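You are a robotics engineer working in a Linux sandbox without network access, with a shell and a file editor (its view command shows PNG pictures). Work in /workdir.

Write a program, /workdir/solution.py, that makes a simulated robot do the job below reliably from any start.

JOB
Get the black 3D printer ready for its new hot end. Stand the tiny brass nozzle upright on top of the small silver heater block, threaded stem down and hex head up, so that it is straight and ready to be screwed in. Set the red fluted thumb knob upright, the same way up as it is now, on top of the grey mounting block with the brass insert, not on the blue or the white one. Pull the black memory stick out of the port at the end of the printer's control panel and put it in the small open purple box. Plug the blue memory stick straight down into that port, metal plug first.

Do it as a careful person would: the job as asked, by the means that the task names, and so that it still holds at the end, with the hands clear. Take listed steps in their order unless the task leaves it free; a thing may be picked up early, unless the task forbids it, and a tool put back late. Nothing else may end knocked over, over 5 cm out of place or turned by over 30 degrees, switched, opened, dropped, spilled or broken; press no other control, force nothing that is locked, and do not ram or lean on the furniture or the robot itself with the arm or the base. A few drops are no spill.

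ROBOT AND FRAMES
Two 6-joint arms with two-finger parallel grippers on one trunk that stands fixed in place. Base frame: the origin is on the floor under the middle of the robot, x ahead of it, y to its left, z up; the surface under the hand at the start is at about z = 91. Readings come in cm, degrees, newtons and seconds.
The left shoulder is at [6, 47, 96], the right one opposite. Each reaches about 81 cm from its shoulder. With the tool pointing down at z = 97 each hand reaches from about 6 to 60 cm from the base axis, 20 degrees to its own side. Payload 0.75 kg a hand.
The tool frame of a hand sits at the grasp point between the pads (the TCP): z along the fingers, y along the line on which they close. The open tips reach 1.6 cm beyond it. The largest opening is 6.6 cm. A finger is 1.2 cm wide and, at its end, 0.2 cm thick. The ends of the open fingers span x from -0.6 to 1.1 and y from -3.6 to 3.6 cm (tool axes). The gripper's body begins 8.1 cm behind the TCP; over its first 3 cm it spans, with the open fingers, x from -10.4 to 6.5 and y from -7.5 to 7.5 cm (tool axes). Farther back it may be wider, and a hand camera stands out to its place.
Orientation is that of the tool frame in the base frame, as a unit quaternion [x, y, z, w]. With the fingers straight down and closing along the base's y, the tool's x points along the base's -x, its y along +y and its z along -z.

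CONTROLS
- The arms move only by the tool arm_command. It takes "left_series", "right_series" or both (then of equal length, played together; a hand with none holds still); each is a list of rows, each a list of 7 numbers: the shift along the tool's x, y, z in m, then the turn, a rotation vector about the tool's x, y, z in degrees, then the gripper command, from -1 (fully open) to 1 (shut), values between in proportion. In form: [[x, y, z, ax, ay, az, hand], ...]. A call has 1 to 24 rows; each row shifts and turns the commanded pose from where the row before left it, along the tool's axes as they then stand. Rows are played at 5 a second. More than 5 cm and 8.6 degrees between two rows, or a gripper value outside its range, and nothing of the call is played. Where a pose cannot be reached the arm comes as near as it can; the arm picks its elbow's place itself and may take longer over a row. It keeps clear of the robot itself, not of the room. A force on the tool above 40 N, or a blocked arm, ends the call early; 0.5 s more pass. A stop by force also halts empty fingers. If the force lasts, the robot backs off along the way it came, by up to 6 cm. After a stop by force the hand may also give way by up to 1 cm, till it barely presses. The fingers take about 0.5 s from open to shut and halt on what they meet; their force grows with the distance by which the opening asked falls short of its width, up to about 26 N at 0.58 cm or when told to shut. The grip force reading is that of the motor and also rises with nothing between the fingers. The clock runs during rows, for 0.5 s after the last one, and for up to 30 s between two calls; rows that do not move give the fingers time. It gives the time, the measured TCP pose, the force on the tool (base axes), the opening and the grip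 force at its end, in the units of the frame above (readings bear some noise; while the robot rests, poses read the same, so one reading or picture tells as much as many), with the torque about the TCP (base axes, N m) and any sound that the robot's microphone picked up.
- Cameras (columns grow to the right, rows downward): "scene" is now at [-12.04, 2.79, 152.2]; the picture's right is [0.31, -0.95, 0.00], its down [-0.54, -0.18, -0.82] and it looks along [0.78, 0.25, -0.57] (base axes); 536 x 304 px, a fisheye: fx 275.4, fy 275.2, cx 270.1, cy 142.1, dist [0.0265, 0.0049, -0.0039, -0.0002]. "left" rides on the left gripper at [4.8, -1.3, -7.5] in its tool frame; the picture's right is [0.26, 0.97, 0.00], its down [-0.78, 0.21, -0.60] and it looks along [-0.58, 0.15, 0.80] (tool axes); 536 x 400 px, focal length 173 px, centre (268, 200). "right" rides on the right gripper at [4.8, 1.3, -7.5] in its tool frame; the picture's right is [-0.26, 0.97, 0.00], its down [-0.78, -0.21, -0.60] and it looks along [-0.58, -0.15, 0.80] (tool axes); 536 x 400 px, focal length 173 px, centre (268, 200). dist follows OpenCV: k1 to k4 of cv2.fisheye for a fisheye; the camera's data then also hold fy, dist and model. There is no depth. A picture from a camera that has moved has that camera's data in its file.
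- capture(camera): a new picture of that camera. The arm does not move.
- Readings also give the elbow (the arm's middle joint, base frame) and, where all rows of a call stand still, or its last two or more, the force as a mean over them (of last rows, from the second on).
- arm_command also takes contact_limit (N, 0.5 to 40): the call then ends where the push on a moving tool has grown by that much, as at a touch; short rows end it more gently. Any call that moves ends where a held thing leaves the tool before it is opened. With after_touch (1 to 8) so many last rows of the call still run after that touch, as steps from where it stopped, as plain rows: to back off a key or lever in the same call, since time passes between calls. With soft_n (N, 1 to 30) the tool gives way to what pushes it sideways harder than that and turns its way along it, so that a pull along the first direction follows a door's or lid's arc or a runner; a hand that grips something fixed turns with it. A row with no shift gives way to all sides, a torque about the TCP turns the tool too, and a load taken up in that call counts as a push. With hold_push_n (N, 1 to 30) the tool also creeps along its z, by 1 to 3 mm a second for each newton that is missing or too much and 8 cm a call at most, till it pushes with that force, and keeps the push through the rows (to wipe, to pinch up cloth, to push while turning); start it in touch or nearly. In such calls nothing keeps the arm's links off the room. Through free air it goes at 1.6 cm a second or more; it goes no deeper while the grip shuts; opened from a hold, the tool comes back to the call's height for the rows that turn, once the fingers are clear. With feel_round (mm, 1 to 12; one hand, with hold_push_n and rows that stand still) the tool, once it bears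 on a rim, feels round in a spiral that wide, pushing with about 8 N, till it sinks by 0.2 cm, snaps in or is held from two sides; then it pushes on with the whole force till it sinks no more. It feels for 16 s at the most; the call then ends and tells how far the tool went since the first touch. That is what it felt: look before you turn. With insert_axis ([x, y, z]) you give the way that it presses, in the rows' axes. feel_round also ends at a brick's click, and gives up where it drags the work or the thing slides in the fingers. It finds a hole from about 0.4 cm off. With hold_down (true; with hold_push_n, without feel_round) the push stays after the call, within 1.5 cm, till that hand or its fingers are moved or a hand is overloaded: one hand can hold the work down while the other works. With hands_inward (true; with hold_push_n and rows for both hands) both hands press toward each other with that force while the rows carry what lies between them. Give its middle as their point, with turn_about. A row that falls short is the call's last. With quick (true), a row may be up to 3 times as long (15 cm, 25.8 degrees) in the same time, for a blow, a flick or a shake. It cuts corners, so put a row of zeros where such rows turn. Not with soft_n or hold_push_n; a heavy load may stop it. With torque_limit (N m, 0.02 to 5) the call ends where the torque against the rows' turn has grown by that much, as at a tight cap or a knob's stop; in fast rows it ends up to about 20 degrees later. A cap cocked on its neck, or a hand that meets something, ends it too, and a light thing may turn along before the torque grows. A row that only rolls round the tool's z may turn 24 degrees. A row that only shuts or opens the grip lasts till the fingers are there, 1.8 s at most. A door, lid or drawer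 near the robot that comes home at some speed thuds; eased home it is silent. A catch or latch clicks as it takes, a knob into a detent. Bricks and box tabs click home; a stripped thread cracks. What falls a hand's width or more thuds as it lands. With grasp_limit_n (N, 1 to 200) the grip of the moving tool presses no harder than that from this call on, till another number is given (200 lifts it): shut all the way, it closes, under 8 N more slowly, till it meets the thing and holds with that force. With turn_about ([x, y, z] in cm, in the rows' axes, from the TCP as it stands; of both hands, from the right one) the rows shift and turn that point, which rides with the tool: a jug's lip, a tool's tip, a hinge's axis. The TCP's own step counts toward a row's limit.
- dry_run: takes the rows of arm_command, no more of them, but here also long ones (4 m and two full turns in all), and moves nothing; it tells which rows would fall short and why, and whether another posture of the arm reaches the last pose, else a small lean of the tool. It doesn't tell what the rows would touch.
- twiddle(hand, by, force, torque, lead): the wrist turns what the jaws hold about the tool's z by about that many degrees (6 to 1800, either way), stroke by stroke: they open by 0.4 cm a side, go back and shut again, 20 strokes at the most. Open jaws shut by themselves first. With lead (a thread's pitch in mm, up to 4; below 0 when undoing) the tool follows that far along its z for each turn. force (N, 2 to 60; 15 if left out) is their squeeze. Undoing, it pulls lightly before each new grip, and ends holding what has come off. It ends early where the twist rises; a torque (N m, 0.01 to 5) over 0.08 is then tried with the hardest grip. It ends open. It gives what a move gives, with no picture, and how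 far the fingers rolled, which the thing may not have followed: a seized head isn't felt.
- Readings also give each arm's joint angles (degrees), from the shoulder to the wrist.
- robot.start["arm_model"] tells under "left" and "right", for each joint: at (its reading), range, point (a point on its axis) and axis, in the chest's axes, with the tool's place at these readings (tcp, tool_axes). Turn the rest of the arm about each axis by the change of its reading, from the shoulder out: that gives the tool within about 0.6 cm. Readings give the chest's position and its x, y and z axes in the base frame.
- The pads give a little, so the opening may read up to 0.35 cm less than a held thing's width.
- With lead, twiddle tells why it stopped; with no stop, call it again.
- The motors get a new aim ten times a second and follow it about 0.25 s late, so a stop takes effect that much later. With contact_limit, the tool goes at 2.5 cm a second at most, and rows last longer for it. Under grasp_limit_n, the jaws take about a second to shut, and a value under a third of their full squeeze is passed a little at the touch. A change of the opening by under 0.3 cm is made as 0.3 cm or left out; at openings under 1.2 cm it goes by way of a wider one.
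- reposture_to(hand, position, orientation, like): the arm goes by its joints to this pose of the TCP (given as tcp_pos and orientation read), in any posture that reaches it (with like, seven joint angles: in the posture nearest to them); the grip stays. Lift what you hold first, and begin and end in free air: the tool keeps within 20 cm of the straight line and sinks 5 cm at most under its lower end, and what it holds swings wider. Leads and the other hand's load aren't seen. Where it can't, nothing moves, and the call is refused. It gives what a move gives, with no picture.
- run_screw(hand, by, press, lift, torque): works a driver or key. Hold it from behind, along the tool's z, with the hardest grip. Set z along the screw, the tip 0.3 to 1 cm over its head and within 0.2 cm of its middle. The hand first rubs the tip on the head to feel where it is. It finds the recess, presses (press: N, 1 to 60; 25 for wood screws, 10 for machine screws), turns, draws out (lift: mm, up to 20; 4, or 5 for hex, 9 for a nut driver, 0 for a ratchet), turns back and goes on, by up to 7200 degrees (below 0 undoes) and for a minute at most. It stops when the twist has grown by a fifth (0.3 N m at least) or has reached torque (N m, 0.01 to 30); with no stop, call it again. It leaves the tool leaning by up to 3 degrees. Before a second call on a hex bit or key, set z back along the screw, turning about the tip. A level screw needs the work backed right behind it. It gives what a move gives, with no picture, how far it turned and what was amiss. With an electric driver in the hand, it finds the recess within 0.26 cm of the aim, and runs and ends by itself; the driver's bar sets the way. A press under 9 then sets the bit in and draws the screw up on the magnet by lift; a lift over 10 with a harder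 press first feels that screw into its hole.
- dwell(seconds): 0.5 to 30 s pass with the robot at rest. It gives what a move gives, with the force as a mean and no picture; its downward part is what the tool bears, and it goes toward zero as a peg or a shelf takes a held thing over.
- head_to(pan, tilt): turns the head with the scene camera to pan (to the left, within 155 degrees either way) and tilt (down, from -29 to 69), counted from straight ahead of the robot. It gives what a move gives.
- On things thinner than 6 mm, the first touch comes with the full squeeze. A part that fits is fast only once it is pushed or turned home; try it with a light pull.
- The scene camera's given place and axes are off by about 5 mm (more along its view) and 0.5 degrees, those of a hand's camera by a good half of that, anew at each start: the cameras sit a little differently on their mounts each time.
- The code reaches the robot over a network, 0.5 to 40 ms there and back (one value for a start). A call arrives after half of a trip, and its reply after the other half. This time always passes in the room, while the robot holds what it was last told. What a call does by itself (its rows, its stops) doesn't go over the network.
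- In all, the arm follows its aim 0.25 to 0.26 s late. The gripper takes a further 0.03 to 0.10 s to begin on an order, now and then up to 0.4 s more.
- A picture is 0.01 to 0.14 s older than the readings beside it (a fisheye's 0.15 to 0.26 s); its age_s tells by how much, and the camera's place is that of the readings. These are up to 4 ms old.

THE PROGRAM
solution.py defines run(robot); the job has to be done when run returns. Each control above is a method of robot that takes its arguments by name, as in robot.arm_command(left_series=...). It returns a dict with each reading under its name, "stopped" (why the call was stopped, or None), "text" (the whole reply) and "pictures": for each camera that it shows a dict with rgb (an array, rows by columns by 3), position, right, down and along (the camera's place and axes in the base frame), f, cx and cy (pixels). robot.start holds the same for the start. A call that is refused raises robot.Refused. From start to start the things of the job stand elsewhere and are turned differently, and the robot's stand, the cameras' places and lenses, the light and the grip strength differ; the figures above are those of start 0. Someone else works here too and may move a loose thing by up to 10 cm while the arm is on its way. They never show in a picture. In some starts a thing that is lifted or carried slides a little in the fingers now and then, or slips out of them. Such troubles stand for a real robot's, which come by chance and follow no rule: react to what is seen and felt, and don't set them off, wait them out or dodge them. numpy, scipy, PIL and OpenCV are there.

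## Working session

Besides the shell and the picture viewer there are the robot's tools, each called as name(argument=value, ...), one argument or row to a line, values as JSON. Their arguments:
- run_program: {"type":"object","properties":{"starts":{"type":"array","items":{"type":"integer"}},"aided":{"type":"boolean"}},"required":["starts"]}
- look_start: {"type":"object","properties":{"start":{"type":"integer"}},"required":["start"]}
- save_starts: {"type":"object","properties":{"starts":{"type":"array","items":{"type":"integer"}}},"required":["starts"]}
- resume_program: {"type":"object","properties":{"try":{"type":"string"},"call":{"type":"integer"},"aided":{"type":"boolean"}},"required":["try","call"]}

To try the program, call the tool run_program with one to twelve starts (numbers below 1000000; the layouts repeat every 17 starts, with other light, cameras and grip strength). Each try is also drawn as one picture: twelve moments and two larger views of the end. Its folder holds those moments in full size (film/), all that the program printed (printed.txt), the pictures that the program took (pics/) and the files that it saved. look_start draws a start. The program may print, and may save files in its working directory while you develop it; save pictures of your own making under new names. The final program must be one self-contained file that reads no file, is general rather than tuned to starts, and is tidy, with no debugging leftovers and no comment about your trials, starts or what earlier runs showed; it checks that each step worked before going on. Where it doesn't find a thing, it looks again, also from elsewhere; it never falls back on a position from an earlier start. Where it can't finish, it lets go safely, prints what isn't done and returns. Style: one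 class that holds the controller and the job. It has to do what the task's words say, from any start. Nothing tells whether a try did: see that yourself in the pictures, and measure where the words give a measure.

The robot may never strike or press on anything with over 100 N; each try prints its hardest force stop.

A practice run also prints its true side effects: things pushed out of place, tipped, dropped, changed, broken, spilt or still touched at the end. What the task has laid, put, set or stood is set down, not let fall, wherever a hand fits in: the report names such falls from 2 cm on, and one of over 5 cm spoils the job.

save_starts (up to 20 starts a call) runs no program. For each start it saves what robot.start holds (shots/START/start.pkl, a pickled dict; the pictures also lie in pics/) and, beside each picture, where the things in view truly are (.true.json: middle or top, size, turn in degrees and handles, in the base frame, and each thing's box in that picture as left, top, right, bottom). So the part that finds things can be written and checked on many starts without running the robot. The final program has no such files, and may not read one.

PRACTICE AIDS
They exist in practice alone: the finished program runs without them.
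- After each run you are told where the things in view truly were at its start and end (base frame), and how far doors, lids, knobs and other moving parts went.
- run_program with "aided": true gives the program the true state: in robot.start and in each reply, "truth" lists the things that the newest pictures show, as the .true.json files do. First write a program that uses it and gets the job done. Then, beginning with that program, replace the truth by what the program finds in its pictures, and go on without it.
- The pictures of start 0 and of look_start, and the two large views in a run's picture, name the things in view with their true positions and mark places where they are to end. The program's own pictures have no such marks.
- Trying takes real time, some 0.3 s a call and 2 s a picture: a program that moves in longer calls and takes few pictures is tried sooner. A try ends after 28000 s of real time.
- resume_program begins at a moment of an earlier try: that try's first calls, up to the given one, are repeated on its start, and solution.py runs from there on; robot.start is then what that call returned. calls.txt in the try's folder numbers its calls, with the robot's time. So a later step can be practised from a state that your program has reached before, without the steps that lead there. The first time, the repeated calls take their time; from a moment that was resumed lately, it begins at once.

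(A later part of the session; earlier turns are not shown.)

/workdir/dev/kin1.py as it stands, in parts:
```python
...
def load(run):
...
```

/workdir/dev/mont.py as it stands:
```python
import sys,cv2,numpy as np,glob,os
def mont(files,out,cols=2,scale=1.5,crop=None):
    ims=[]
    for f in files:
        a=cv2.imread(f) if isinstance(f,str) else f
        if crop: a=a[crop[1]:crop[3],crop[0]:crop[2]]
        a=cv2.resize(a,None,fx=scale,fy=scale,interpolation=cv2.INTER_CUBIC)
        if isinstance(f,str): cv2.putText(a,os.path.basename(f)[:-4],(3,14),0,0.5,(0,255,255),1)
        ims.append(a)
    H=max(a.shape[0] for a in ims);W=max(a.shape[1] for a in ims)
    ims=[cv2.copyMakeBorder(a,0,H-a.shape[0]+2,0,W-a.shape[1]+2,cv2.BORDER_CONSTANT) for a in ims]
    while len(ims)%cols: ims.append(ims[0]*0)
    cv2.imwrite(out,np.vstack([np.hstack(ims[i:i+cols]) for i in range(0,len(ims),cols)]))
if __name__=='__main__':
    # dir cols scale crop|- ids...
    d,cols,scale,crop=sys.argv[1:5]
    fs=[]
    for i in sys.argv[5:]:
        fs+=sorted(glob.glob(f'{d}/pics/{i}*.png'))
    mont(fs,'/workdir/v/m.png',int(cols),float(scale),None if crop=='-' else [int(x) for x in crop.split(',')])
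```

```bash
cd /workdir; cat dev/src/00_head.py dev/src/10_geometry.py dev/src/20_shapes.py dev/src/30_vision.py dev/lib.py
```

```text
"""Ready the 3D printer for its new hot end.

Lengths are in cm and angles in radians. A pose is a 4 x 4 matrix in the base frame.
"""
import itertools
from types import SimpleNamespace

import cv2
import numpy as np
from scipy.spatial import ConvexHull
from scipy.spatial.transform import Rotation

# ---------------------------------------------------------------- geometry

X, Y, Z = np.eye(3)
DEG = np.pi / 180


def shift(x=0.0, y=0.0, z=0.0):
    pose = np.eye(4)
    pose[:3, 3] = x, y, z
    return pose


def turn(axis, angle):
    """Rotation (or a stack of them) about the x, y or z axis."""
    angle = np.asarray(angle, float)
    i, j = {"x": (1, 2), "y": (2, 0), "z": (0, 1)}[axis]
    pose = np.tile(np.eye(4), angle.shape + (1, 1))
    pose[..., i, i] = pose[..., j, j] = np.cos(angle)
    pose[..., j, i] = np.sin(angle)
    pose[..., i, j] = -np.sin(angle)
    return pose


def frame(rotation, position):
    pose = np.eye(4)
    pose[:3, :3], pose[:3, 3] = rotation, position
    return pose


def invert(pose):
    return np.linalg.inv(pose)


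def apply(pose, points):
    return np.asarray(points) @ np.swapaxes(pose[..., :3, :3], -1, -2) + (
        pose[:3, 3] if pose.ndim == 2 else pose[..., None, :3, 3])


def from_twist(twist):
    """The pose given by a shift and a rotation vector."""
    return frame(cv2.Rodrigues(np.array(twist[3:], float))[0], twist[:3])


def to_twist(pose):
    return np.r_[pose[:3, 3], Rotation.from_matrix(pose[:3, :3]).as_rotvec()]


def pose_error(pose, goal):
    """Shift and rotation vector that lead from pose to goal, in base axes."""
    return np.r_[goal[:3, 3] - pose[:3, 3], to_twist(goal @ invert(pose))[3:]]


def nudge(pose, step):
    """Shift a pose and turn it about its own origin, in base axes."""
    return frame(from_twist(step)[:3, :3] @ pose[:3, :3], pose[:3, 3] + step[:3])


def norm(vectors):
    return np.linalg.norm(vectors, axis=-1)


def solid(points, paint=None):
    """A convex body. Its paint says how its outline shows in a picture."""
    points = np.asarray(points, float)
    hull = ConvexHull(points)
    planes, face = np.unique(hull.equations.round(5) + 0.0, axis=0, return_inverse=True)
    face = face.ravel()
    edges = np.array([(*np.delete(corners, k), face[i], face[j])
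                      for i, corners in enumerate(hull.simplices)
                      for k, j in enumerate(hull.neighbors[i]) if j > i and face[i] != face[j]])
    middle = (points.min(0) + points.max(0)) / 2
    return SimpleNamespace(points=points, planes=planes, ends=edges[:, :2], faces=edges[:, 2:],
                           middle=middle, radius=norm(points - middle).max(), paint=paint)


def moved(shape, pose):
    """A shape (a list of solids) put at a pose."""
    return [SimpleNamespace(**{**vars(part), "points": apply(pose, part.points),
                               "planes": part.planes @ invert(pose), "middle": apply(pose, part.middle)})
            for part in shape]


def prism(outline, bottom, top):
    return np.array([(x, y, z) for z in (bottom, top) for x, y in outline])


def polygon(radius, sides=16, phase=0.0):
    angles = phase + np.arange(sides) * 2 * np.pi / sides
    return radius * np.c_[np.cos(angles), np.sin(angles)]


def rounded(length, width, radius):
    arc = polygon(radius, 12)[:4] + (length / 2 - radius, width / 2 - radius)
    return np.vstack([arc * sign for sign in ((1, 1), (-1, 1), (-1, -1), (1, -1))])


def block(xs, ys, zs):
    return np.array(list(itertools.product(xs, ys, zs)), float)


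def distance(shape, points, limit=10.0):
    """Lower bound of each point's distance from a shape (negative inside), up to a limit."""
    result = np.full(len(points), limit)
    low, high = points.min(0), points.max(0)
    for part in shape:
        near, far = part.points.min(0) - limit, part.points.max(0) + limit
        if (near < high).all() and (far > low).all():
            close = np.flatnonzero(((points > near) & (points < far)).all(1))
            gap = (part.planes[:, :3] @ points[close].T + part.planes[:, 3:]).max(0, initial=-np.inf)
            result[close] = np.minimum(result[close], gap)
    return result


def crossing(part, eye, points, margin=0.0):
    """Where the ray from eye (0) through each point (1) enters a solid; inf if it misses."""
    start = part.planes[:, :3] @ eye + part.planes[:, 3] - margin
    rate = (points - eye) @ part.planes[:, :3].T
    reach = -start / np.where(np.abs(rate) < 1e-9, 1e-9, rate)
    enter = np.where(rate <= -1e-9, reach, 0.0).max(1, initial=0.0)
    leave = np.where(rate > -1e-9, reach, np.inf).min(1)
    return np.where(enter < leave, enter, np.inf)


def hidden(shape, eye, points, margin=0.0):
    """Which points lie behind a shape, as seen from eye."""
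    result = np.zeros(len(points), bool)
    rays = points - eye
    for part in shape:
        along = np.clip(rays @ (part.middle - eye) / (rays * rays).sum(1), 0, 1)
        if (norm(eye + along[:, None] * rays - part.middle) < part.radius + 2 * margin).any():
            result |= crossing(part, eye, points, margin) < 0.995
    return result


# ---------------------------------------------------------------- arm kinematics
# Joints are heading, shoulder, elbow, forearm roll, wrist pitch and tool roll,
# all zero with the arm straight up.

JOINT_AXES = "zyyzyz"


def link_frames(arm, joints):
    """Frames at the six joints and the tool frame, for one posture or a stack of them."""
    joints = np.asarray(joints, float)
    pose, frames = shift(*arm.shoulder), []
    for i, length in enumerate((0, arm.upper, arm.fore, 0, 0, arm.tool)):
        pose = pose @ turn(JOINT_AXES[i], joints[..., i])
        frames.append(pose)
        pose = pose @ shift(z=length)
    return frames + [pose]


def forward(arm, joints):
    return link_frames(arm, joints)[-1]


def inverse(arm, pose):
    """Elbow-up joints for a tool pose or a stack of them; NaN where it is out of reach."""
    wrist = pose[..., :3, 3] - arm.tool * pose[..., :3, 2] - arm.shoulder
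    heading = np.arctan2(wrist[..., 1], wrist[..., 0])
    bend = (norm(wrist) ** 2 - arm.upper ** 2 - arm.fore ** 2) / (2 * arm.upper * arm.fore)
    elbow = np.arccos(np.where(np.abs(bend) <= 1, bend, np.nan))
    shoulder = (np.arctan2(norm(wrist[..., :2]), wrist[..., 2])
                - np.arctan2(arm.fore * np.sin(elbow), arm.upper + arm.fore * np.cos(elbow)))
    rest = turn("y", -shoulder - elbow) @ turn("z", -heading) @ pose
    return np.stack([heading, shoulder, elbow, np.arctan2(rest[..., 1, 2], rest[..., 0, 2]),
                     np.arccos(np.clip(rest[..., 2, 2], -1, 1)),
                     np.arctan2(rest[..., 2, 1], -rest[..., 2, 0])], -1)


def joint_lines(frames):
    """A point on each joint's axis, and the axis."""
    return (np.array([pose[:3, 3] for pose in frames[:6]]),
            np.array([pose[:3, "xyz".index(axis)] for pose, axis in zip(frames, JOINT_AXES)]))


def jacobian(arm, joints):
    frames = link_frames(arm, joints)
    points, axes = joint_lines(frames)
    return np.hstack([np.cross(axes, frames[-1][:3, 3] - points), axes]).T


def gravity_torques(arm, joints):
    """Rough torque (N m) of the arm's own weight about each joint."""
    frames = link_frames(arm, joints)
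    points, axes = joint_lines(frames)
    weights = (((points[1] + points[2]) / 2, 2, 8.0), ((points[2] + points[4]) / 2, 3, 7.5),
               (apply(frames[-1], (-1.5, 0, -11.5)), 6, 9.5))
    return sum(-weight / 100 * np.cross(axes, place - points)[:, 2] * (np.arange(6) < count)
               for place, count, weight in weights)


def arm_geometry(start, hand):
    """Link lengths and joint limits from the robot's own arm model."""
    model, real = start["arm_model"][hand], [0, 1, 3, 4, 5, 6]
    points = np.array(model["point"])[real] + start["chest position"]
    tcp = np.add(model["tcp"], start["chest position"])
    arm = SimpleNamespace(hand=hand, shoulder=points[1], upper=norm(points[2] - points[1]),
                          fore=norm(points[4] - points[2]), tool=norm(tcp - points[4]))
    joints = inverse(arm, frame(np.transpose(model["tool_axes"]), tcp))
    signs = np.sign((joint_lines(link_frames(arm, joints))[1] * np.array(model["axis"])[real]).sum(1))
    travel = (np.array(model["range"])[real] - np.array(model["at"])[real, None]) * DEG
    arm.limits = np.sort(joints[:, None] + signs[:, None] * travel, axis=1)
    return arm
# ---------------------------------------------------------------- what things look like


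def paint(mix, signed=True, creases=-2.0):
    return SimpleNamespace(mix=np.array(mix, float), signed=signed, creases=creases)


PAINTS = {
    "red": paint((1, -0.7, -0.5)),
    "blue": paint((-1, 0, 0.9)),
    "purple": paint((0, -1.2, 0.9)),
    "brass": paint((0.6, 0.4, -1.1)),
    "orange": paint((1, 0, -1)),
    "green": paint((-1, 1.5, -0.5)),
    "cyan": paint((-1, 0, 1)),
    "dark": paint((-0.33, -0.33, -0.33)),
    "light": paint((0.33, 0.33, 0.33)),
    "metal": paint((-0.33, -0.33, -0.33), creases=0.5),
    "faint": paint((1, 1, 1), signed=False, creases=0.5),
}

BENCH = 91.0


def knob_shape(tip=1.93, lobe=0.27, disc=1.0, boss=0.85):
    square = [(tip * a - lobe * s * b, tip * b + lobe * s * a) for a, b in polygon(1, 4) for s in (1, -1)]
    plate = prism(square, 0, disc)
    return [solid(plate, "red"), solid(apply(turn("z", np.pi / 4), plate), "red"),
            solid(prism(polygon(boss), disc, 2.0), "red")]


def nozzle_shape(stem=0.27, low=1.1, high=1.5, head=0.47):
    cap = np.vstack([prism(polygon(head, 12), low, high), prism(polygon(0.08, 12), 1.9, 2.0)])
    return [solid(prism(polygon(stem, 12), 0, low), "brass"), solid(cap, "brass")]


def stick_shape(colour, width=1.8, thick=0.9, plug=1.2, bevel=0.15):
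    """Upright, with the end of its plug at the origin."""
    return [solid(prism(rounded(width, thick, bevel), plug, 5.2), colour),
            solid(block((-0.6, 0.6), (-0.225, 0.225), (0, plug)))]


def heater_shape(side=2.0, high=1.1):
    return [solid(prism(rounded(side, side, 0.1), 0, high), "metal")]


def mount_shape(length=4.4, width=3.2, radius=0.45, bevel=0.15, high=2.0):
    return [solid(np.vstack([prism(rounded(length, width, radius), bevel, high - bevel),
                             prism(rounded(length - 2 * bevel, width - 2 * bevel, radius - bevel), 0, high)]), "dark")]


def box_shape(length=7.2, width=5.2, radius=0.6, high=2.6):
    return [solid(prism(rounded(length, width, radius), 0, high), "purple")]


def fingers_shape(width):
    """Both fingers, their ends first, in the tool frame."""
    neck = np.array([(-1.4, 0.36, -2), (1.77, 0.36, -2), (-1.4, 1.68, -2), (1.6, 1.68, -2)])
    end = np.vstack([block((-0.13, 0.85), (0.02, 0.16), [1.6]), neck])
    root = np.vstack([neck, block((-2.1, 3.0), (0.55, 2.3), (-3.6, -4.8)), block((-2.2, 2.2), (0.7, 2.4), [-8.1])])
    return [solid((points + (0, width / 2, 0)) * (1, side, 1), colour)
            for points, colour in ((end, "dark"), (root, None)) for side in (1, -1)]


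def palm_shape(hand):
    """Rail, motor, camera and bracket, in the tool frame."""
    side = -1.3 if hand == "left" else 1.3
    return [solid(block((-2.3, 2.3), (-7.5, 7.5), (-11.2, -8.1))),
            solid(block((-2.8, 2.8), (-2.8, 2.8), (-20, -11))),
            solid(block((-10.4, -2), (-2.7, 2.7), (-14.5, -9.6))),
            solid(block((2, 6.5), (side - 1.2, side + 1.2), (-9.8, -7.4)))]
# ---------------------------------------------------------------- vision


def make_view(name, picture):
    """A picture with its colours scaled so that the bench is white, and its lens."""
    image = picture["rgb"].astype(np.float32)
    smooth = cv2.blur(image, (5, 5))
    upper = smooth[:len(smooth) * 2 // 3].reshape(-1, 3)
    level = upper.min(1)
    bench = upper[(level >= 0.8 * np.percentile(level, 97)) & (level >= 0.6 * upper.max(1))]
    white = np.median(bench, 0) if len(bench) else np.full(3, 200.0)
    axes = Rotation.from_matrix(np.transpose([picture[key] for key in ("right", "down", "along")]))
    return SimpleNamespace(
        camera=name, image=image / white.astype(np.float32), size=np.array(image.shape[1::-1]),
        read=frame(axes.as_matrix(), picture["position"]),
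        focal=np.array([picture["f"], picture.get("fy", picture["f"])]),
        centre=np.array([picture["cx"], picture["cy"]]) - 0.5,
        fisheye=np.array(picture["dist"]) if picture.get("model") == "fisheye" else None)


def project(view, points):
    """Pixels of points given in the camera's frame."""
    flat = points[..., :2] / np.maximum(points[..., 2:], 0.05)
    if view.fisheye is not None:
        radius = np.maximum(norm(flat), 1e-9)
        angle = np.arctan(radius)
        flat = flat * (angle * np.polyval([*view.fisheye[::-1], 1], angle ** 2) / radius)[..., None]
    return flat * view.focal + view.centre


def sight_line(view, pixels):
    """Directions, in the camera's frame, in which pixels look."""
    flat = (np.asarray(pixels, float) - view.centre) / view.focal
    if view.fisheye is not None:
        angle = radius = np.maximum(norm(flat), 1e-9)
        for _ in range(5):
            angle = radius / np.polyval([*view.fisheye[::-1], 1], angle ** 2)
        flat = flat * (np.tan(np.minimum(angle, 1.5)) / radius)[..., None]
    return np.concatenate([flat, np.ones_like(flat[..., :1])], -1)


def in_picture(view, pixels, border=2):
    return ((pixels >= border) & (pixels <= view.size - 1 - border)).all(-1)


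def sample(image, pixels):
    grid = np.asarray(pixels, np.float32).reshape(-1, pixels.shape[-2], 2)
    values = cv2.remap(image, grid, None, cv2.INTER_LINEAR, borderMode=cv2.BORDER_REPLICATE)
    return values.reshape(pixels.shape[:-1] + image.shape[2:])


def outline(view, shape, relative, spacing=2.0):
    """Points along the visible edges of a shape whose pose in the camera's frame is given.

    Each has its place on the shape, its pixel, the outward normal there, the colour
    mix that tells the shape from its ground, and whether that is higher inside.
    """
    eye, found = invert(relative)[:3, 3], []
    for part in shape:
        if part.paint is None:
            continue
        paint = PAINTS[part.paint]
        facing = (part.planes @ np.r_[eye, 1] > 0)[part.faces]
        rim = facing[:, 0] != facing[:, 1]
        crease = facing.all(1) & (np.prod(part.planes[part.faces, :3], 1).sum(1) < paint.creases)
        ends, rim = part.points[part.ends[rim | crease]], rim[rim | crease]
        seen = apply(relative, ends)
        ahead = (seen[..., 2] > 1).all(1)
        ends, rim, tips = ends[ahead], rim[ahead], project(view, seen[ahead])
        run = tips[:, 1] - tips[:, 0]
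        length = np.minimum(norm(run), 60 * spacing)
        counts = np.diff(np.round(np.r_[0, np.cumsum(length)] / spacing)).astype(int)
        edge = np.repeat(np.arange(len(ends)), counts)
        share = (np.arange(len(edge)) - (np.cumsum(counts) - counts)[edge] + 0.5) / counts[edge]
        points = ends[edge, 0] + share[:, None] * (ends[edge, 1] - ends[edge, 0])
        pixels = project(view, apply(relative, points))
        normals = run[edge, ::-1] * (1, -1) / norm(run[edge])[:, None]
        inward = project(view, apply(relative, part.points.mean(0))) - pixels
        normals *= -np.sign((normals * inward).sum(1, keepdims=True))
        keep = np.ones(len(points), bool)
        for other in shape:
            if other is not part and len(points):
                entry = crossing(other, eye, points, 0.01)
                keep &= entry == np.inf if other.paint == part.paint else entry > 0.97
        found.append((points[keep], pixels[keep], normals[keep], np.tile(paint.mix, (keep.sum(), 1)),
                      (rim[edge] & paint.signed)[keep]))
    return SimpleNamespace(**dict(zip(("points", "pixels", "normals", "mix", "signed"),
                                      map(np.concatenate, zip(*found)))))


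def select(edges, keep):
    return SimpleNamespace(**{name: values[keep] for name, values in vars(edges).items()})


def trace(view, edges, reach):
    """How far outward each edge point shows in the picture (px), and how strongly."""
    steps = np.arange(-reach - 1, reach + 1.01, 0.5)
    colours = sample(view.image, edges.pixels[:, None] + steps[:, None] * edges.normals[:, None])
    profile = np.einsum("nsc,nc->ns", colours, edges.mix)
    slope = (profile[:, :-3] - profile[:, 3:]) / 1.5
    slope = np.where(edges.signed[:, None], slope, np.abs(slope))
    steps = (steps[:-3] + steps[3:]) / 2
    best = (slope * np.exp(-0.5 * (steps / reach) ** 2)).argmax(1)
    rows = np.arange(len(best))
    for _ in range(2):
        best = np.clip(best, 1, len(steps) - 2)
        best += (slope[rows, best + 1] > slope[rows, best]).astype(int) - (slope[rows, best - 1] > slope[rows, best])
    best = np.clip(best, 1, len(steps) - 2)
    before, peak, after = (slope[rows, best + k] for k in (-1, 0, 1))
    vertex = 0.5 * (after - before) / np.maximum(2 * peak - before - after, 1e-6)
    return steps[best] + 0.5 * np.clip(vertex, -1, 1), np.where(np.abs(vertex) <= 1, peak, 0)


def edge_jacobian(view, edges, relative):
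    """Outward motion (px) of each edge point for a twist of the shape in its own frame."""
    seen = apply(relative, edges.points)
    pull = np.stack([((project(view, seen + 1e-3 * axis) - project(view, seen)) * edges.normals).sum(1)
                     for axis in relative[:3, :3].T], 1) / 1e-3
    return np.hstack([pull, np.cross(edges.points, pull)])
import glob,os,pickle,sys,json
for _f in sorted(glob.glob('/workdir/dev/src/*.py')):
    if os.path.basename(_f)<'50': exec(compile(open(_f).read(),_f,'exec'))
_cls=[f for f in sorted(glob.glob('/workdir/dev/src/*.py')) if os.path.basename(f)>='50']
if _cls:
    open('/tmp/_cls.py','w').write(''.join(open(f).read() for f in _cls)); exec(compile(open('/tmp/_cls.py').read(),'/tmp/_cls.py','exec'))
np.set_printoptions(linewidth=200,suppress=True,precision=2)
sys.path.insert(0,'/workdir/dev')
from mont import mont
def tool(r,h): return frame(Rotation.from_quat(r[h+'_orientation']).as_matrix(),r[h+'_tcp_pos'])
def canvas(v,k=2.,gamma=.7,top=1.15):
    return cv2.resize(((np.clip(v.image/top,0,1))**gamma*255).astype(np.uint8)[:,:,::-1],None,fx=k,fy=k,interpolation=cv2.INTER_CUBIC)
def wire(b,v,shape,rel,k,col=(0,255,0),allp=False):
    eye=invert(rel)[:3,3]
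    for p in shape:
        f=(p.planes@np.r_[eye,1]>0)[p.faces]; sharp=np.prod(p.planes[p.faces,:3],1).sum(1)<.75
        for e in p.points[p.ends[(f[:,0]!=f[:,1])|(f.all(1)&sharp)]]:
            s=apply(rel,np.linspace(e[0],e[1],8)); s=s[s[:,2]>.5]
            if len(s)>1:
                u=np.clip((project(v,s)+.5)*k-.5,-2e4,2e4); cv2.polylines(b,[(u*16).astype(np.int32)],False,col,1,cv2.LINE_AA,4)
def dots(b,px,k,col=(0,0,255)):
    for u in px: cv2.circle(b,(int((u[0]+.5)*k),int((u[1]+.5)*k)),1,col,-1)
def crop(b,c,r,k,flip=False):
    b=cv2.copyMakeBorder(b,*[int(r*k)*2]*4,0); x,y=(np.array(c)*k+int(r*k)*2).astype(int); R=int(r*k)
    b=b[max(y-R,0):y+R,max(x-R,0):x+R]; return b[::-1,::-1].copy() if flip else b
```

```bash
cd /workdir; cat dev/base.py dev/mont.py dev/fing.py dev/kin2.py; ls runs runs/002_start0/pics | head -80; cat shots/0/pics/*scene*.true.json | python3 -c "
import json,sys
d=json.load(sys.stdin)
for t in (d if isinstance(d,list) else d.get('things',d)): print(t)"
```

```text
import numpy as np, cv2, pickle, time
from scipy.spatial.transform import Rotation as Rot

def unit(v):
    v=np.asarray(v,float); return v/np.linalg.norm(v)
def rotv(v): return Rot.from_rotvec(v).as_matrix()
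def rz(d): return rotv([0,0,np.radians(d)])
def tool_R(heading,lean,roll=0):
    """tool pointing down, leaning by lean toward heading; camera on the near (lower) side."""
    return rz(heading)@rotv([0,-np.radians(lean),0])@np.diag([-1.,1,-1])@rz(roll)

class X:
    def __init__(s,robot):
        s.r=robot; s.last=robot.start; s.log=[]
        s.cmd={h:s.pose(h) for h in('left','right')}
        s.g={'left':-1,'right':-1}
    def pose(s,h):
        return np.array(s.last[h+'_tcp_pos'],float),Rot.from_quat(s.last[h+'_orientation']).as_matrix()
    def call(s,name,**k):
        r=getattr(s.r,name)(**k)
        if 'left_tcp_pos' in r: s.last=r
        s.log.append((name,k,r,{h:(s.cmd[h][0].copy(),s.cmd[h][1].copy()) for h in s.cmd}))
        return r
    def move(s,h,p,R=None,g=None,step=3.,astep=7.,hold=0,**k):
        p0,R0=s.cmd[h]; p=np.array(p,float)
        if R is None: R=R0
        if g is not None: s.g[h]=g
        w=Rot.from_matrix(R0.T@R).as_rotvec()
        n=int(max(1,np.ceil(np.linalg.norm(p-p0)/step),np.ceil(np.degrees(np.linalg.norm(w))/astep)))
        rows=[];Rc=R0
        for i in range(n):
            rows.append([*(Rc.T@(p-p0)/n/100),*np.degrees(w/n),s.g[h]]); Rc=Rc@rotv(w/n)
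        rows+=[[0,0,0,0,0,0,s.g[h]]]*hold
        rows=[[float(x) for x in r] for r in rows]
        s.cmd[h]=(p,R)
        for i in range(0,len(rows),24):
            r=s.call('arm_command',**{h+'_series':rows[i:i+24]},**k)
            if r['stopped']: print('STOP',r['stopped']); break
        return r
    def show(s,h,tag=''):
        p,R=s.pose(h); pc,Rc=s.cmd[h]
        print(tag,'t=%.1f'%s.last['clock'],'cmd',pc.round(2),'err',(p-pc).round(2),'rot',np.degrees(Rot.from_matrix(R@Rc.T).as_rotvec()).round(2),'F',s.last[h+'_force'],'w',s.last[h+'_grip_width'],s.last[h+'_joint angles'])
    def save(s):
        pickle.dump((s.r.start,s.log),open('log.pkl','wb'))

class Arm:
    IDX=[0,1,3,4,5,6]
    def __init__(s,start,h):
        m=start['arm_model'][h]; c=np.array(start['chest position'])
        s.q0=np.radians(np.array(m['at'])[s.IDX]); s.lim=np.radians(np.array(m['range'])[s.IDX])
        s.pt=np.array(m['point'])[s.IDX]+c; s.ax=np.array([unit(a) for a in np.array(m['axis'])[s.IDX]])
        s.p0=np.array(m['tcp'])+c; u,_,v=np.linalg.svd(np.array(m['tool_axes']).T); s.R0=u@v
    def fk(s,q,full=False):
        R=np.eye(3);t=np.zeros(3);P=[];A=[]
        for i in range(6):
            P.append(R@s.pt[i]+t);A.append(R@s.ax[i])
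            Ri=rotv(s.ax[i]*(q[i]-s.q0[i])); t=t+R@(s.pt[i]-Ri@s.pt[i]); R=R@Ri
        p=R@s.p0+t
        if full: return p,R@s.R0,np.array(P),np.array(A)
        return p,R@s.R0
    def ik(s,p,R,q):
        q=np.array(q)
        for it in range(60):
            pp,RR,P,A=s.fk(q,True)
            e=np.r_[p-pp,20*Rot.from_matrix(R@RR.T).as_rotvec()]
            if np.abs(e).max()<1e-4: return q
            J=np.vstack([np.cross(A,pp-P).T,20*A.T])
            d=np.linalg.solve(J.T@J+0.01*np.eye(6),J.T@e); d*=min(1,0.3/np.abs(d).max())
            q=np.clip(q+d,s.lim[:,0],s.lim[:,1])
        return None
def joints(r,h): return np.radians(np.array(r[h+'_joint angles'])[Arm.IDX])
import sys,cv2,numpy as np,glob,os
def mont(files,out,cols=2,scale=1.5,crop=None):
    ims=[]
    for f in files:
        a=cv2.imread(f) if isinstance(f,str) else f
        if crop: a=a[crop[1]:crop[3],crop[0]:crop[2]]
        a=cv2.resize(a,None,fx=scale,fy=scale,interpolation=cv2.INTER_CUBIC)
        if isinstance(f,str): cv2.putText(a,os.path.basename(f)[:-4],(3,14),0,0.5,(0,255,255),1)
        ims.append(a)
    H=max(a.shape[0] for a in ims);W=max(a.shape[1] for a in ims)
    ims=[cv2.copyMakeBorder(a,0,H-a.shape[0]+2,0,W-a.shape[1]+2,cv2.BORDER_CONSTANT) for a in ims]
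    while len(ims)%cols: ims.append(ims[0]*0)
    cv2.imwrite(out,np.vstack([np.hstack(ims[i:i+cols]) for i in range(0,len(ims),cols)]))
if __name__=='__main__':
    # dir cols scale crop|- ids...
    d,cols,scale,crop=sys.argv[1:5]
    fs=[]
    for i in sys.argv[5:]:
        fs+=sorted(glob.glob(f'{d}/pics/{i}*.png'))
    mont(fs,'/workdir/v/m.png',int(cols),float(scale),None if crop=='-' else [int(x) for x in crop.split(',')])
exec(open('/workdir/dev/lib.py').read())
from scipy.optimize import least_squares
def tool(r,h): return frame(Rotation.from_quat(r[h+'_orientation']).as_matrix(),r[h+'_tcp_pos'])
V=[]
for s in range(17):
    st=pickle.load(open(f'shots/{s}/start.pkl','rb'))
    for h in('left','right'):
        v=make_view(h,st['pictures'][h]); v.mount=invert(tool(st,h))@v.read; v.w=st[h+'_grip_width']; v.key=(s,h); V.append(v)
nom={}
for h in('left','right'):
    M=[v.mount for v in V if v.camera==h]; nom[h]=frame(Rotation.from_matrix([m[:3,:3] for m in M]).mean().as_matrix(),np.mean([m[:3,3] for m in M],0))
    print(h,nom[h].round(4).tolist(),np.std([to_twist(invert(nom[h])@m) for m in M],0)*[1,1,1,57,57,57])
st,log=pickle.load(open('runs/003_start5/log.pkl','rb'))
for e in log:
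    if e[0]!='capture': last=e[2]
    elif e[1]['camera']=='left' and last['left_grip_width']>.3:
        v=make_view('left',e[2]['pictures']['left']); v.mount=invert(tool(last,'left'))@v.read; v.w=last['left_grip_width']; v.key=(5,'left'); V.append(v)
print([ (v.mount[:3,3].round(2)) for v in V if v.key==(5,'left')])
keys=sorted({v.key for v in V})
def fingers(p,w):
    xa,xb,t0,xc,xd,yi,yo,y0,xe,xf=p
    P=np.array([(x,y,1.6) for x in(xa,xb) for y in(y0,y0+t0)]+[(xc,yi,-2),(xd,yi,-2),(xe,yo,-2),(xf,yo,-2)])+[0,w/2,0]
    return [P,P*[1,-1,1]]
p=np.array([-.2,.9,.15,-.9,1.9,.3,1.2,0,-.9,1.9]); m=np.zeros((len(keys),6))
def rel(v,m): return invert(v.mount@from_twist(m[keys.index(v.key)]))
for it,reach in enumerate((10,8,6,4,3,2,2)):
    O=[]
    for v in V:
        for k,P in enumerate(fingers(p,v.w)):
            sh=[solid(P,'dark')]; e=outline(v,sh,rel(v,m),1.5); e=select(e,e.points[:,2]>-1.9)
            if len(e.points)==0: continue
            d,s=trace(v,e,reach); 
            # barycentric weights on the edge
            W=np.zeros((len(d),8))
            for i,x in enumerate(e.points):
                best=None
                for a,b in sh[0].ends:
                    t=(x-P[a])@(P[b]-P[a])/((P[b]-P[a])@(P[b]-P[a]))
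                    if norm(P[a]+t*(P[b]-P[a])-x)<1e-6: W[i,a]=1-t;W[i,b]=t;break
            g=s>0.1
            O.append((v,k,W[g],e.pixels[g]+d[g,None]*e.normals[g],e.normals[g]))
    def f(x):
        pp=x[:10];mm=x[10:].reshape(-1,6)*[1,1,1,DEG,DEG,DEG]
        R={id(v):rel(v,mm) for v in V}
        return np.concatenate([((project(v,apply(R[id(v)],W@fingers(pp,v.w)[k]))-u)*n).sum(1)*.6 for v,k,W,u,n in O]+[(x[10:].reshape(-1,6)/[.25,.25,.3,.3,.3,.3]).ravel(),(pp-p)/.3])
    x=np.r_[p,(m/[1,1,1,DEG,DEG,DEG]).ravel()]
    for _ in range(2):
        r=f(x); J=np.array([(f(x+e*1e-3)-r)/1e-3 for e in np.eye(len(x))]).T
        w=1/(1+(r/(reach*.2))**2); w[-len(x):]=1
        x=x-np.linalg.solve(J.T@(J*w[:,None]),J.T@(w*r))
    p=x[:10];m=x[10:].reshape(-1,6)*[1,1,1,DEG,DEG,DEG]
    print(p,np.median(abs(f(x)[:-len(x)]))/.6,len(r))
print(x[10:].reshape(-1,6).std(0),x[10:].reshape(-1,6).mean(0))
for k in [(0,'left'),(7,'left'),(14,'right'),(5,'left')]:
    v=[v for v in V if v.key==k][0]; print(k,v.mount[:3,:3]@m[keys.index(k)][:3],m[keys.index(k)][3:]/DEG)
ims=[]
for v in [V[0],V[1],V[-5],V[-2]]:
    k=2.5;b=cv2.resize((np.clip(v.image,0,1)**.6*255).astype(np.uint8)[100:400,:,::-1],None,fx=k,fy=k,interpolation=cv2.INTER_CUBIC)
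    for P in fingers(p,v.w):
        e=outline(v,[solid(P,'dark')],rel(v,m),3)
        for u in e.pixels: cv2.circle(b,(int((u[0]+.5)*k),int((u[1]-100+.5)*k)),1,(0,0,255),-1)
    ims.append(b[:,200:1100])
mont(ims,'v/m.png',2,0.85)
import sys; sys.path.insert(0,'/workdir/dev')
from kin1 import *
def grav(a,q):
    p,R,P,A=a.fk(q,True)
    pts=[(0.5*(P[1]+P[2]),2,.8),(0.5*(P[2]+P[4]),3,.75),(p-R[:,2]*11.5-R[:,0]*1.5,6,.95)]
    return np.array([sum(-m*9.81*np.cross(A[j],x-P[j])[2]/100 for x,k,m in pts if j<k) for j in range(6)])
for run in sys.argv[1:]:
    a,M,V=load(run); print(run,sum(len(v['obs']) for v in V))
    for v in V:
        v['g']=grav(a,v['q']); v['fk']=a.fk(v['q']); v['cl']=v['Rt'].T@(v['C']-v['p']); v['Rl']=v['Rt'].T@v['R']
    names=['off']*6+['mt']*3+['mr']*3+['sag']*6+['bl']*6+['sg']*6+['base']*6
    sig={'off':3,'mt':.3,'mr':.3,'sag':1,'bl':1,'sg':1,'base':1}
    def pose(x,v):
        q=v['q']+np.radians(x[:6]+x[12:18]*v['g']+x[18:24]*np.sign(v['dq'])+x[24:30]*np.tanh(v['g']/.05))
        p,R=a.fk(q); dR=R@v['fk'][1].T; p=v['p']+p-v['fk'][0]; R=dR@v['Rt']
        B=rotv(x[33:36]/57.3); p=B@(p-a.pt[1])+a.pt[1]+x[30:33]; R=B@R
        return p+R@(v['cl']+x[6:9]),R@rotv(x[9:12]/57.3)@v['Rl'],p,R
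    def res(x): return np.concatenate([centroid(M[k],*pose(x,v)[:2])[0]-c for v in V for k,c,_ in v['obs']])
    for use in (['off','mt','mr'],['off','mt','mr','sag'],['off','mt','mr','sag','bl'],['off','mt','mr','sag','sg'],['off','mt','mr','sag','sg','bl','base']):
        I=np.array([n in use for n in names]); S=np.array([sig[n] for n in names])[I]
        def full(y): x=np.zeros(36);x[I]=y;return x
        f=lambda y:np.r_[res(full(y)),y/S*.5]
        s=least_squares(f,np.zeros(I.sum()),jac=lambda y:(lambda f0:np.array([(f(y+e*.03)-f0)/.03 for e in np.eye(len(y))]).T)(f(y)),loss='cauchy',max_nfev=15,f_scale=1.5)
        r=res(full(s.x)); print(use,'med %.2f p90 %.2f'%(np.median(abs(r)),np.percentile(abs(r),90)))
        x=full(s.x); print('    ',{n:x[[m==n for m in names]].round(2).tolist() for n in use})
runs:
002_start0
003_start5
004_start0
004_start14
004_start7
005_start1

runs/002_start0/pics:
000_left.json
000_left.png
000_right.json
000_right.png
000_scene.json
000_scene.png
035_left.json
035_left.png
037_left.json
037_left.png
039_left.json
039_left.png
041_left.json
041_left.png
044_left.json
044_left.png
046_left.json
046_left.png
048_left.json
048_left.png
050_left.json
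050_left.png
051_scene.json
051_scene.png
{'name': 'brass nozzle', 'centre': [47.7, -7.4, 92.0], 'size': [1.0, 0.8, 2.0], 'yaw': -176.0, 'tilt': 0, 'foot_top_z': [91.0, 93.0]}
{'name': 'heater block', 'centre': [46.8, 13.8, 91.5], 'size': [2.0, 2.0, 1.1], 'yaw': 157.0, 'tilt': 0, 'foot_top_z': [91.0, 92.1], 'box': [290, 189, 299, 197]}
{'name': 'red fluted knob', 'centre': [42.8, 5.7, 92.0], 'size': [3.9, 3.9, 2.0], 'yaw': -165.0, 'tilt': 0, 'foot_top_z': [91.0, 93.0], 'box': [311, 202, 325, 215]}
{'name': 'grey mounting block', 'centre': [54.8, 23.9, 92.0], 'size': [4.4, 3.2, 2.0], 'yaw': -87.0, 'tilt': 0, 'foot_top_z': [91.0, 93.0], 'box': [264, 164, 279, 175]}
{'name': 'black memory stick', 'centre': [46.0, -9.6, 99.1], 'size': [1.8, 0.9, 5.2], 'yaw': -180.0, 'tilt': 0, 'foot_top_z': [96.5, 101.7], 'box': [373, 184, 381, 199]}
{'name': 'purple project box', 'centre': [32.8, 1.3, 92.3], 'size': [7.2, 5.2, 2.6], 'yaw': -17.0, 'tilt': 0, 'foot_top_z': [91.0, 93.6], 'box': [312, 221, 343, 254]}
{'name': 'blue memory stick', 'centre': [45.4, 22.1, 91.4], 'size': [1.8, 0.9, 5.2], 'yaw': 70.0, 'tilt': 90, 'foot_top_z': [91.0, 91.9], 'box': [260, 184, 275, 196]}
{'name': 'printer one stick port', 'top': [46.0, -9.6, 96.5], 'size': [1.4, 0.7], 'yaw': 180.0}
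{'name': 'printer one back right levelling wheel', 'centre': [48.2, -50.7, 98.0], 'handles': [[48.2, -50.7, 98.0]], 'moves': 'turns', 'axis': [0.0, 0.0, 1.0], 'pivot': [48.2, -50.7, 91.0], 'now': 0.0, 'shut_open': [-180.0, 180.0], 'box': [495, 211, 504, 219]}
{'name': 'printer two power button', 'centre': [18.3, -72.1, 102.8], 'handles': [[18.3, -71.9, 103.1]], 'moves': 'slides', 'axis': [0.0, -0.6, -0.8], 'now': -0.0, 'shut_open': [0.0, 0.2]}
{'name': 'printer one print head', 'centre': [61.1, -36.9, 122.7], 'moves': 'slides', 'axis': [-1.0, 0.0, 0.0], 'now': 0.0, 'shut_open': [-13.0, 14.0], 'box': [465, 62, 498, 136]}
{'name': 'printer one front right levelling wheel', 'centre': [48.2, -25.3, 98.0], 'handles': [[48.2, -25.3, 98.0]], 'moves': 'turns', 'axis': [0.0, 0.0, 1.0], 'pivot': [48.2, -25.3, 91.0], 'now': 0.0, 'shut_open': [-180.0, 180.0], 'box': [417, 193, 434, 208]}
{'name': 'printer one bed', 'centre': [61.0, -38.0, 100.1], 'handles': [[61.0, -22.5, 100.6]], 'moves': 'slides', 'axis': [0.0, 1.0, 0.0], 'now': 0.0, 'shut_open': [-9.0, 7.0], 'box': [407, 137, 514, 228]}
{'name': 'printer one gantry', 'centre': [67.9, -39.0, 123.1], 'moves': 'slides', 'axis': [0.0, 0.0, 1.0], 'now': 16.0, 'shut_open': [0.0, 36.0], 'box': [451, 66, 538, 182]}
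{'name': 'blank memory stick', 'centre': [58.0, 42.0, 93.6], 'size': [1.8, 0.9, 5.2], 'yaw': 90.0, 'tilt': 0, 'foot_top_z': [91.0, 96.2], 'box': [222, 143, 228, 156]}
```

View /workdir/start0/pics/000_scene.png

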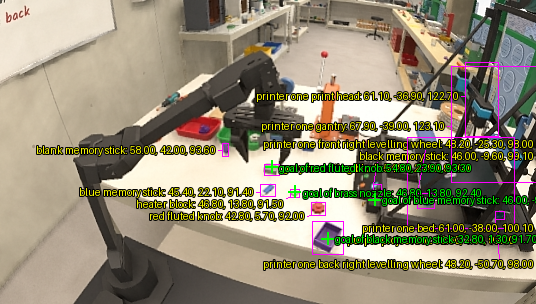

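```bash
cd /workdir; python3 dev/mont.py runs/002_start0 3 1.15 - 035 037 039 041 044 046 048 050 051; python3 - <<'E'
import json,glob
for s in range(17):
    T={}
    for f in glob.glob(f'/workdir/shots/{s}/pics/*.true.json'):
        d=json.load(open(f))
        for t in (d if isinstance(d,list) else d.get('things',d)): T[t['name']]=t
    P=T['printer one stick port']['top']
    o=f"{s:2d} P={P[0]:.0f},{P[1]:.1f} "
    for n,k in (('brass nozzle','noz'),('heater block','heat'),('red fluted knob','knob'),('grey mounting block','grey'),('purple project box','box'),('blue memory stick','blue')):
        if n in T: c=T[n]['centre']; o+=f" {k} {c[0]-P[0]:5.1f},{c[1]-P[1]:5.1f}@{T[n]['yaw']:4.0f}"
        else: o+=f" {k} ----------------"
    print(o)
E
```

```text
 0 P=46,-9.6  noz   1.7,  2.2@-176 heat   0.8, 23.4@ 157 knob  -3.2, 15.3@-165 grey   8.8, 33.5@ -87 box -13.2, 10.9@ -17 blue  -0.6, 31.7@  70
 1 P=46,-9.6  noz ---------------- heat  13.7, 25.8@-158 knob -12.3, 15.6@-127 grey  10.8, 35.5@  41 box -11.6,  5.8@ 136 blue  -0.6, 31.7@  70
 2 P=46,-9.6  noz ---------------- heat  -0.9,  7.3@  63 knob  -6.3, 24.2@ -83 grey  10.9, 25.2@-151 box -12.2, 10.2@-158 blue  -0.6, 31.7@  70
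 3 P=46,-9.6  noz -10.4, 15.5@ 160 heat  -2.1,  9.3@ -98 knob  -0.4, 16.3@-146 grey  12.8, 12.9@-104 box  -8.5,  1.6@-163 blue  -0.6, 31.7@  70
 4 P=46,-9.6  noz ---------------- heat  -4.2, 19.1@  21 knob  -7.7, 34.6@  64 grey  10.8, 27.9@ 166 box -11.5, 12.9@ 118 blue  -0.6, 31.7@  70
 5 P=51,-34.6  noz -15.0, 19.8@-170 heat  14.9,  7.6@ -36 knob -10.5, 29.3@ 122 grey  13.0, 23.5@ -99 box -11.6, -0.1@  54 blue  -0.6, 31.7@  70
 6 P=46,-9.6  noz -13.4, 16.0@  61 heat   4.4,  7.3@  85 knob -12.5, 25.6@  48 grey  17.3, 32.7@  65 box -12.6, -1.2@-161 blue  -0.6, 31.7@  70
 7 P=46,-9.6  noz ---------------- heat   9.7, 18.1@-149 knob  -2.3, 36.8@ -85 grey  15.0, 25.7@-140 box -13.7,  7.5@-134 blue  -0.6, 31.7@  70
 8 P=46,-9.6  noz  -7.6, 12.0@  74 heat   4.1, 22.6@  78 knob -10.7, 35.0@  14 grey   9.0, 20.1@  92 box  -6.8,  4.2@-178 blue  -0.6, 31.7@  70
 9 P=51,-14.6  noz ---------------- heat   1.9, 22.3@ -17 knob -12.8, 26.4@ 120 grey   8.6, 14.1@  -6 box -12.1, -4.1@ -26 blue  -0.6, 31.7@  70
10 P=46,-29.6  noz ---------------- heat   0.3, 26.7@ -11 knob -14.7, 12.1@ 142 grey  16.9, 13.9@ -31 box -13.8, -7.7@ 176 blue  -0.6, 31.7@  70
11 P=51,-24.6  noz ---------------- heat   9.7,  7.9@  11 knob   6.5, 30.4@ 129 grey  13.4, 17.9@ 130 box -12.8, -7.8@  82 blue  -0.6, 31.7@  70
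12 P=46,-9.6  noz ---------------- heat  13.6, 26.3@  87 knob -13.5, 31.0@ -15 grey   7.4, 31.3@-143 box -13.1, -0.6@-106 blue  -0.6, 31.7@  70
13 P=46,-9.6  noz ---------------- heat  -3.9, 22.3@-132 knob   6.7, 25.4@   8 grey  13.9, 13.8@  49 box -12.6, -0.5@  65 blue  -0.6, 31.7@  70
14 P=46,-29.6  noz -10.8, 23.5@ 133 heat  14.7,  9.8@-120 knob  -9.6, 15.7@  28 grey  13.4, 15.6@-120 box  -4.9,  5.8@ 134 blue  -0.6, 31.7@  70
15 P=46,-29.6  noz ---------------- heat  16.7, 11.3@  -3 knob   0.2, 26.2@ 172 grey   9.6, 20.0@  71 box  -3.5,  5.1@-121 blue  -0.6, 31.7@  70
16 P=46,-9.6  noz ---------------- heat   1.6, 11.7@ -81 knob  -9.4, 30.1@ -38 grey  18.4, 27.6@-167 box -11.8, -1.9@  43 blue  -0.6, 31.7@  70
```

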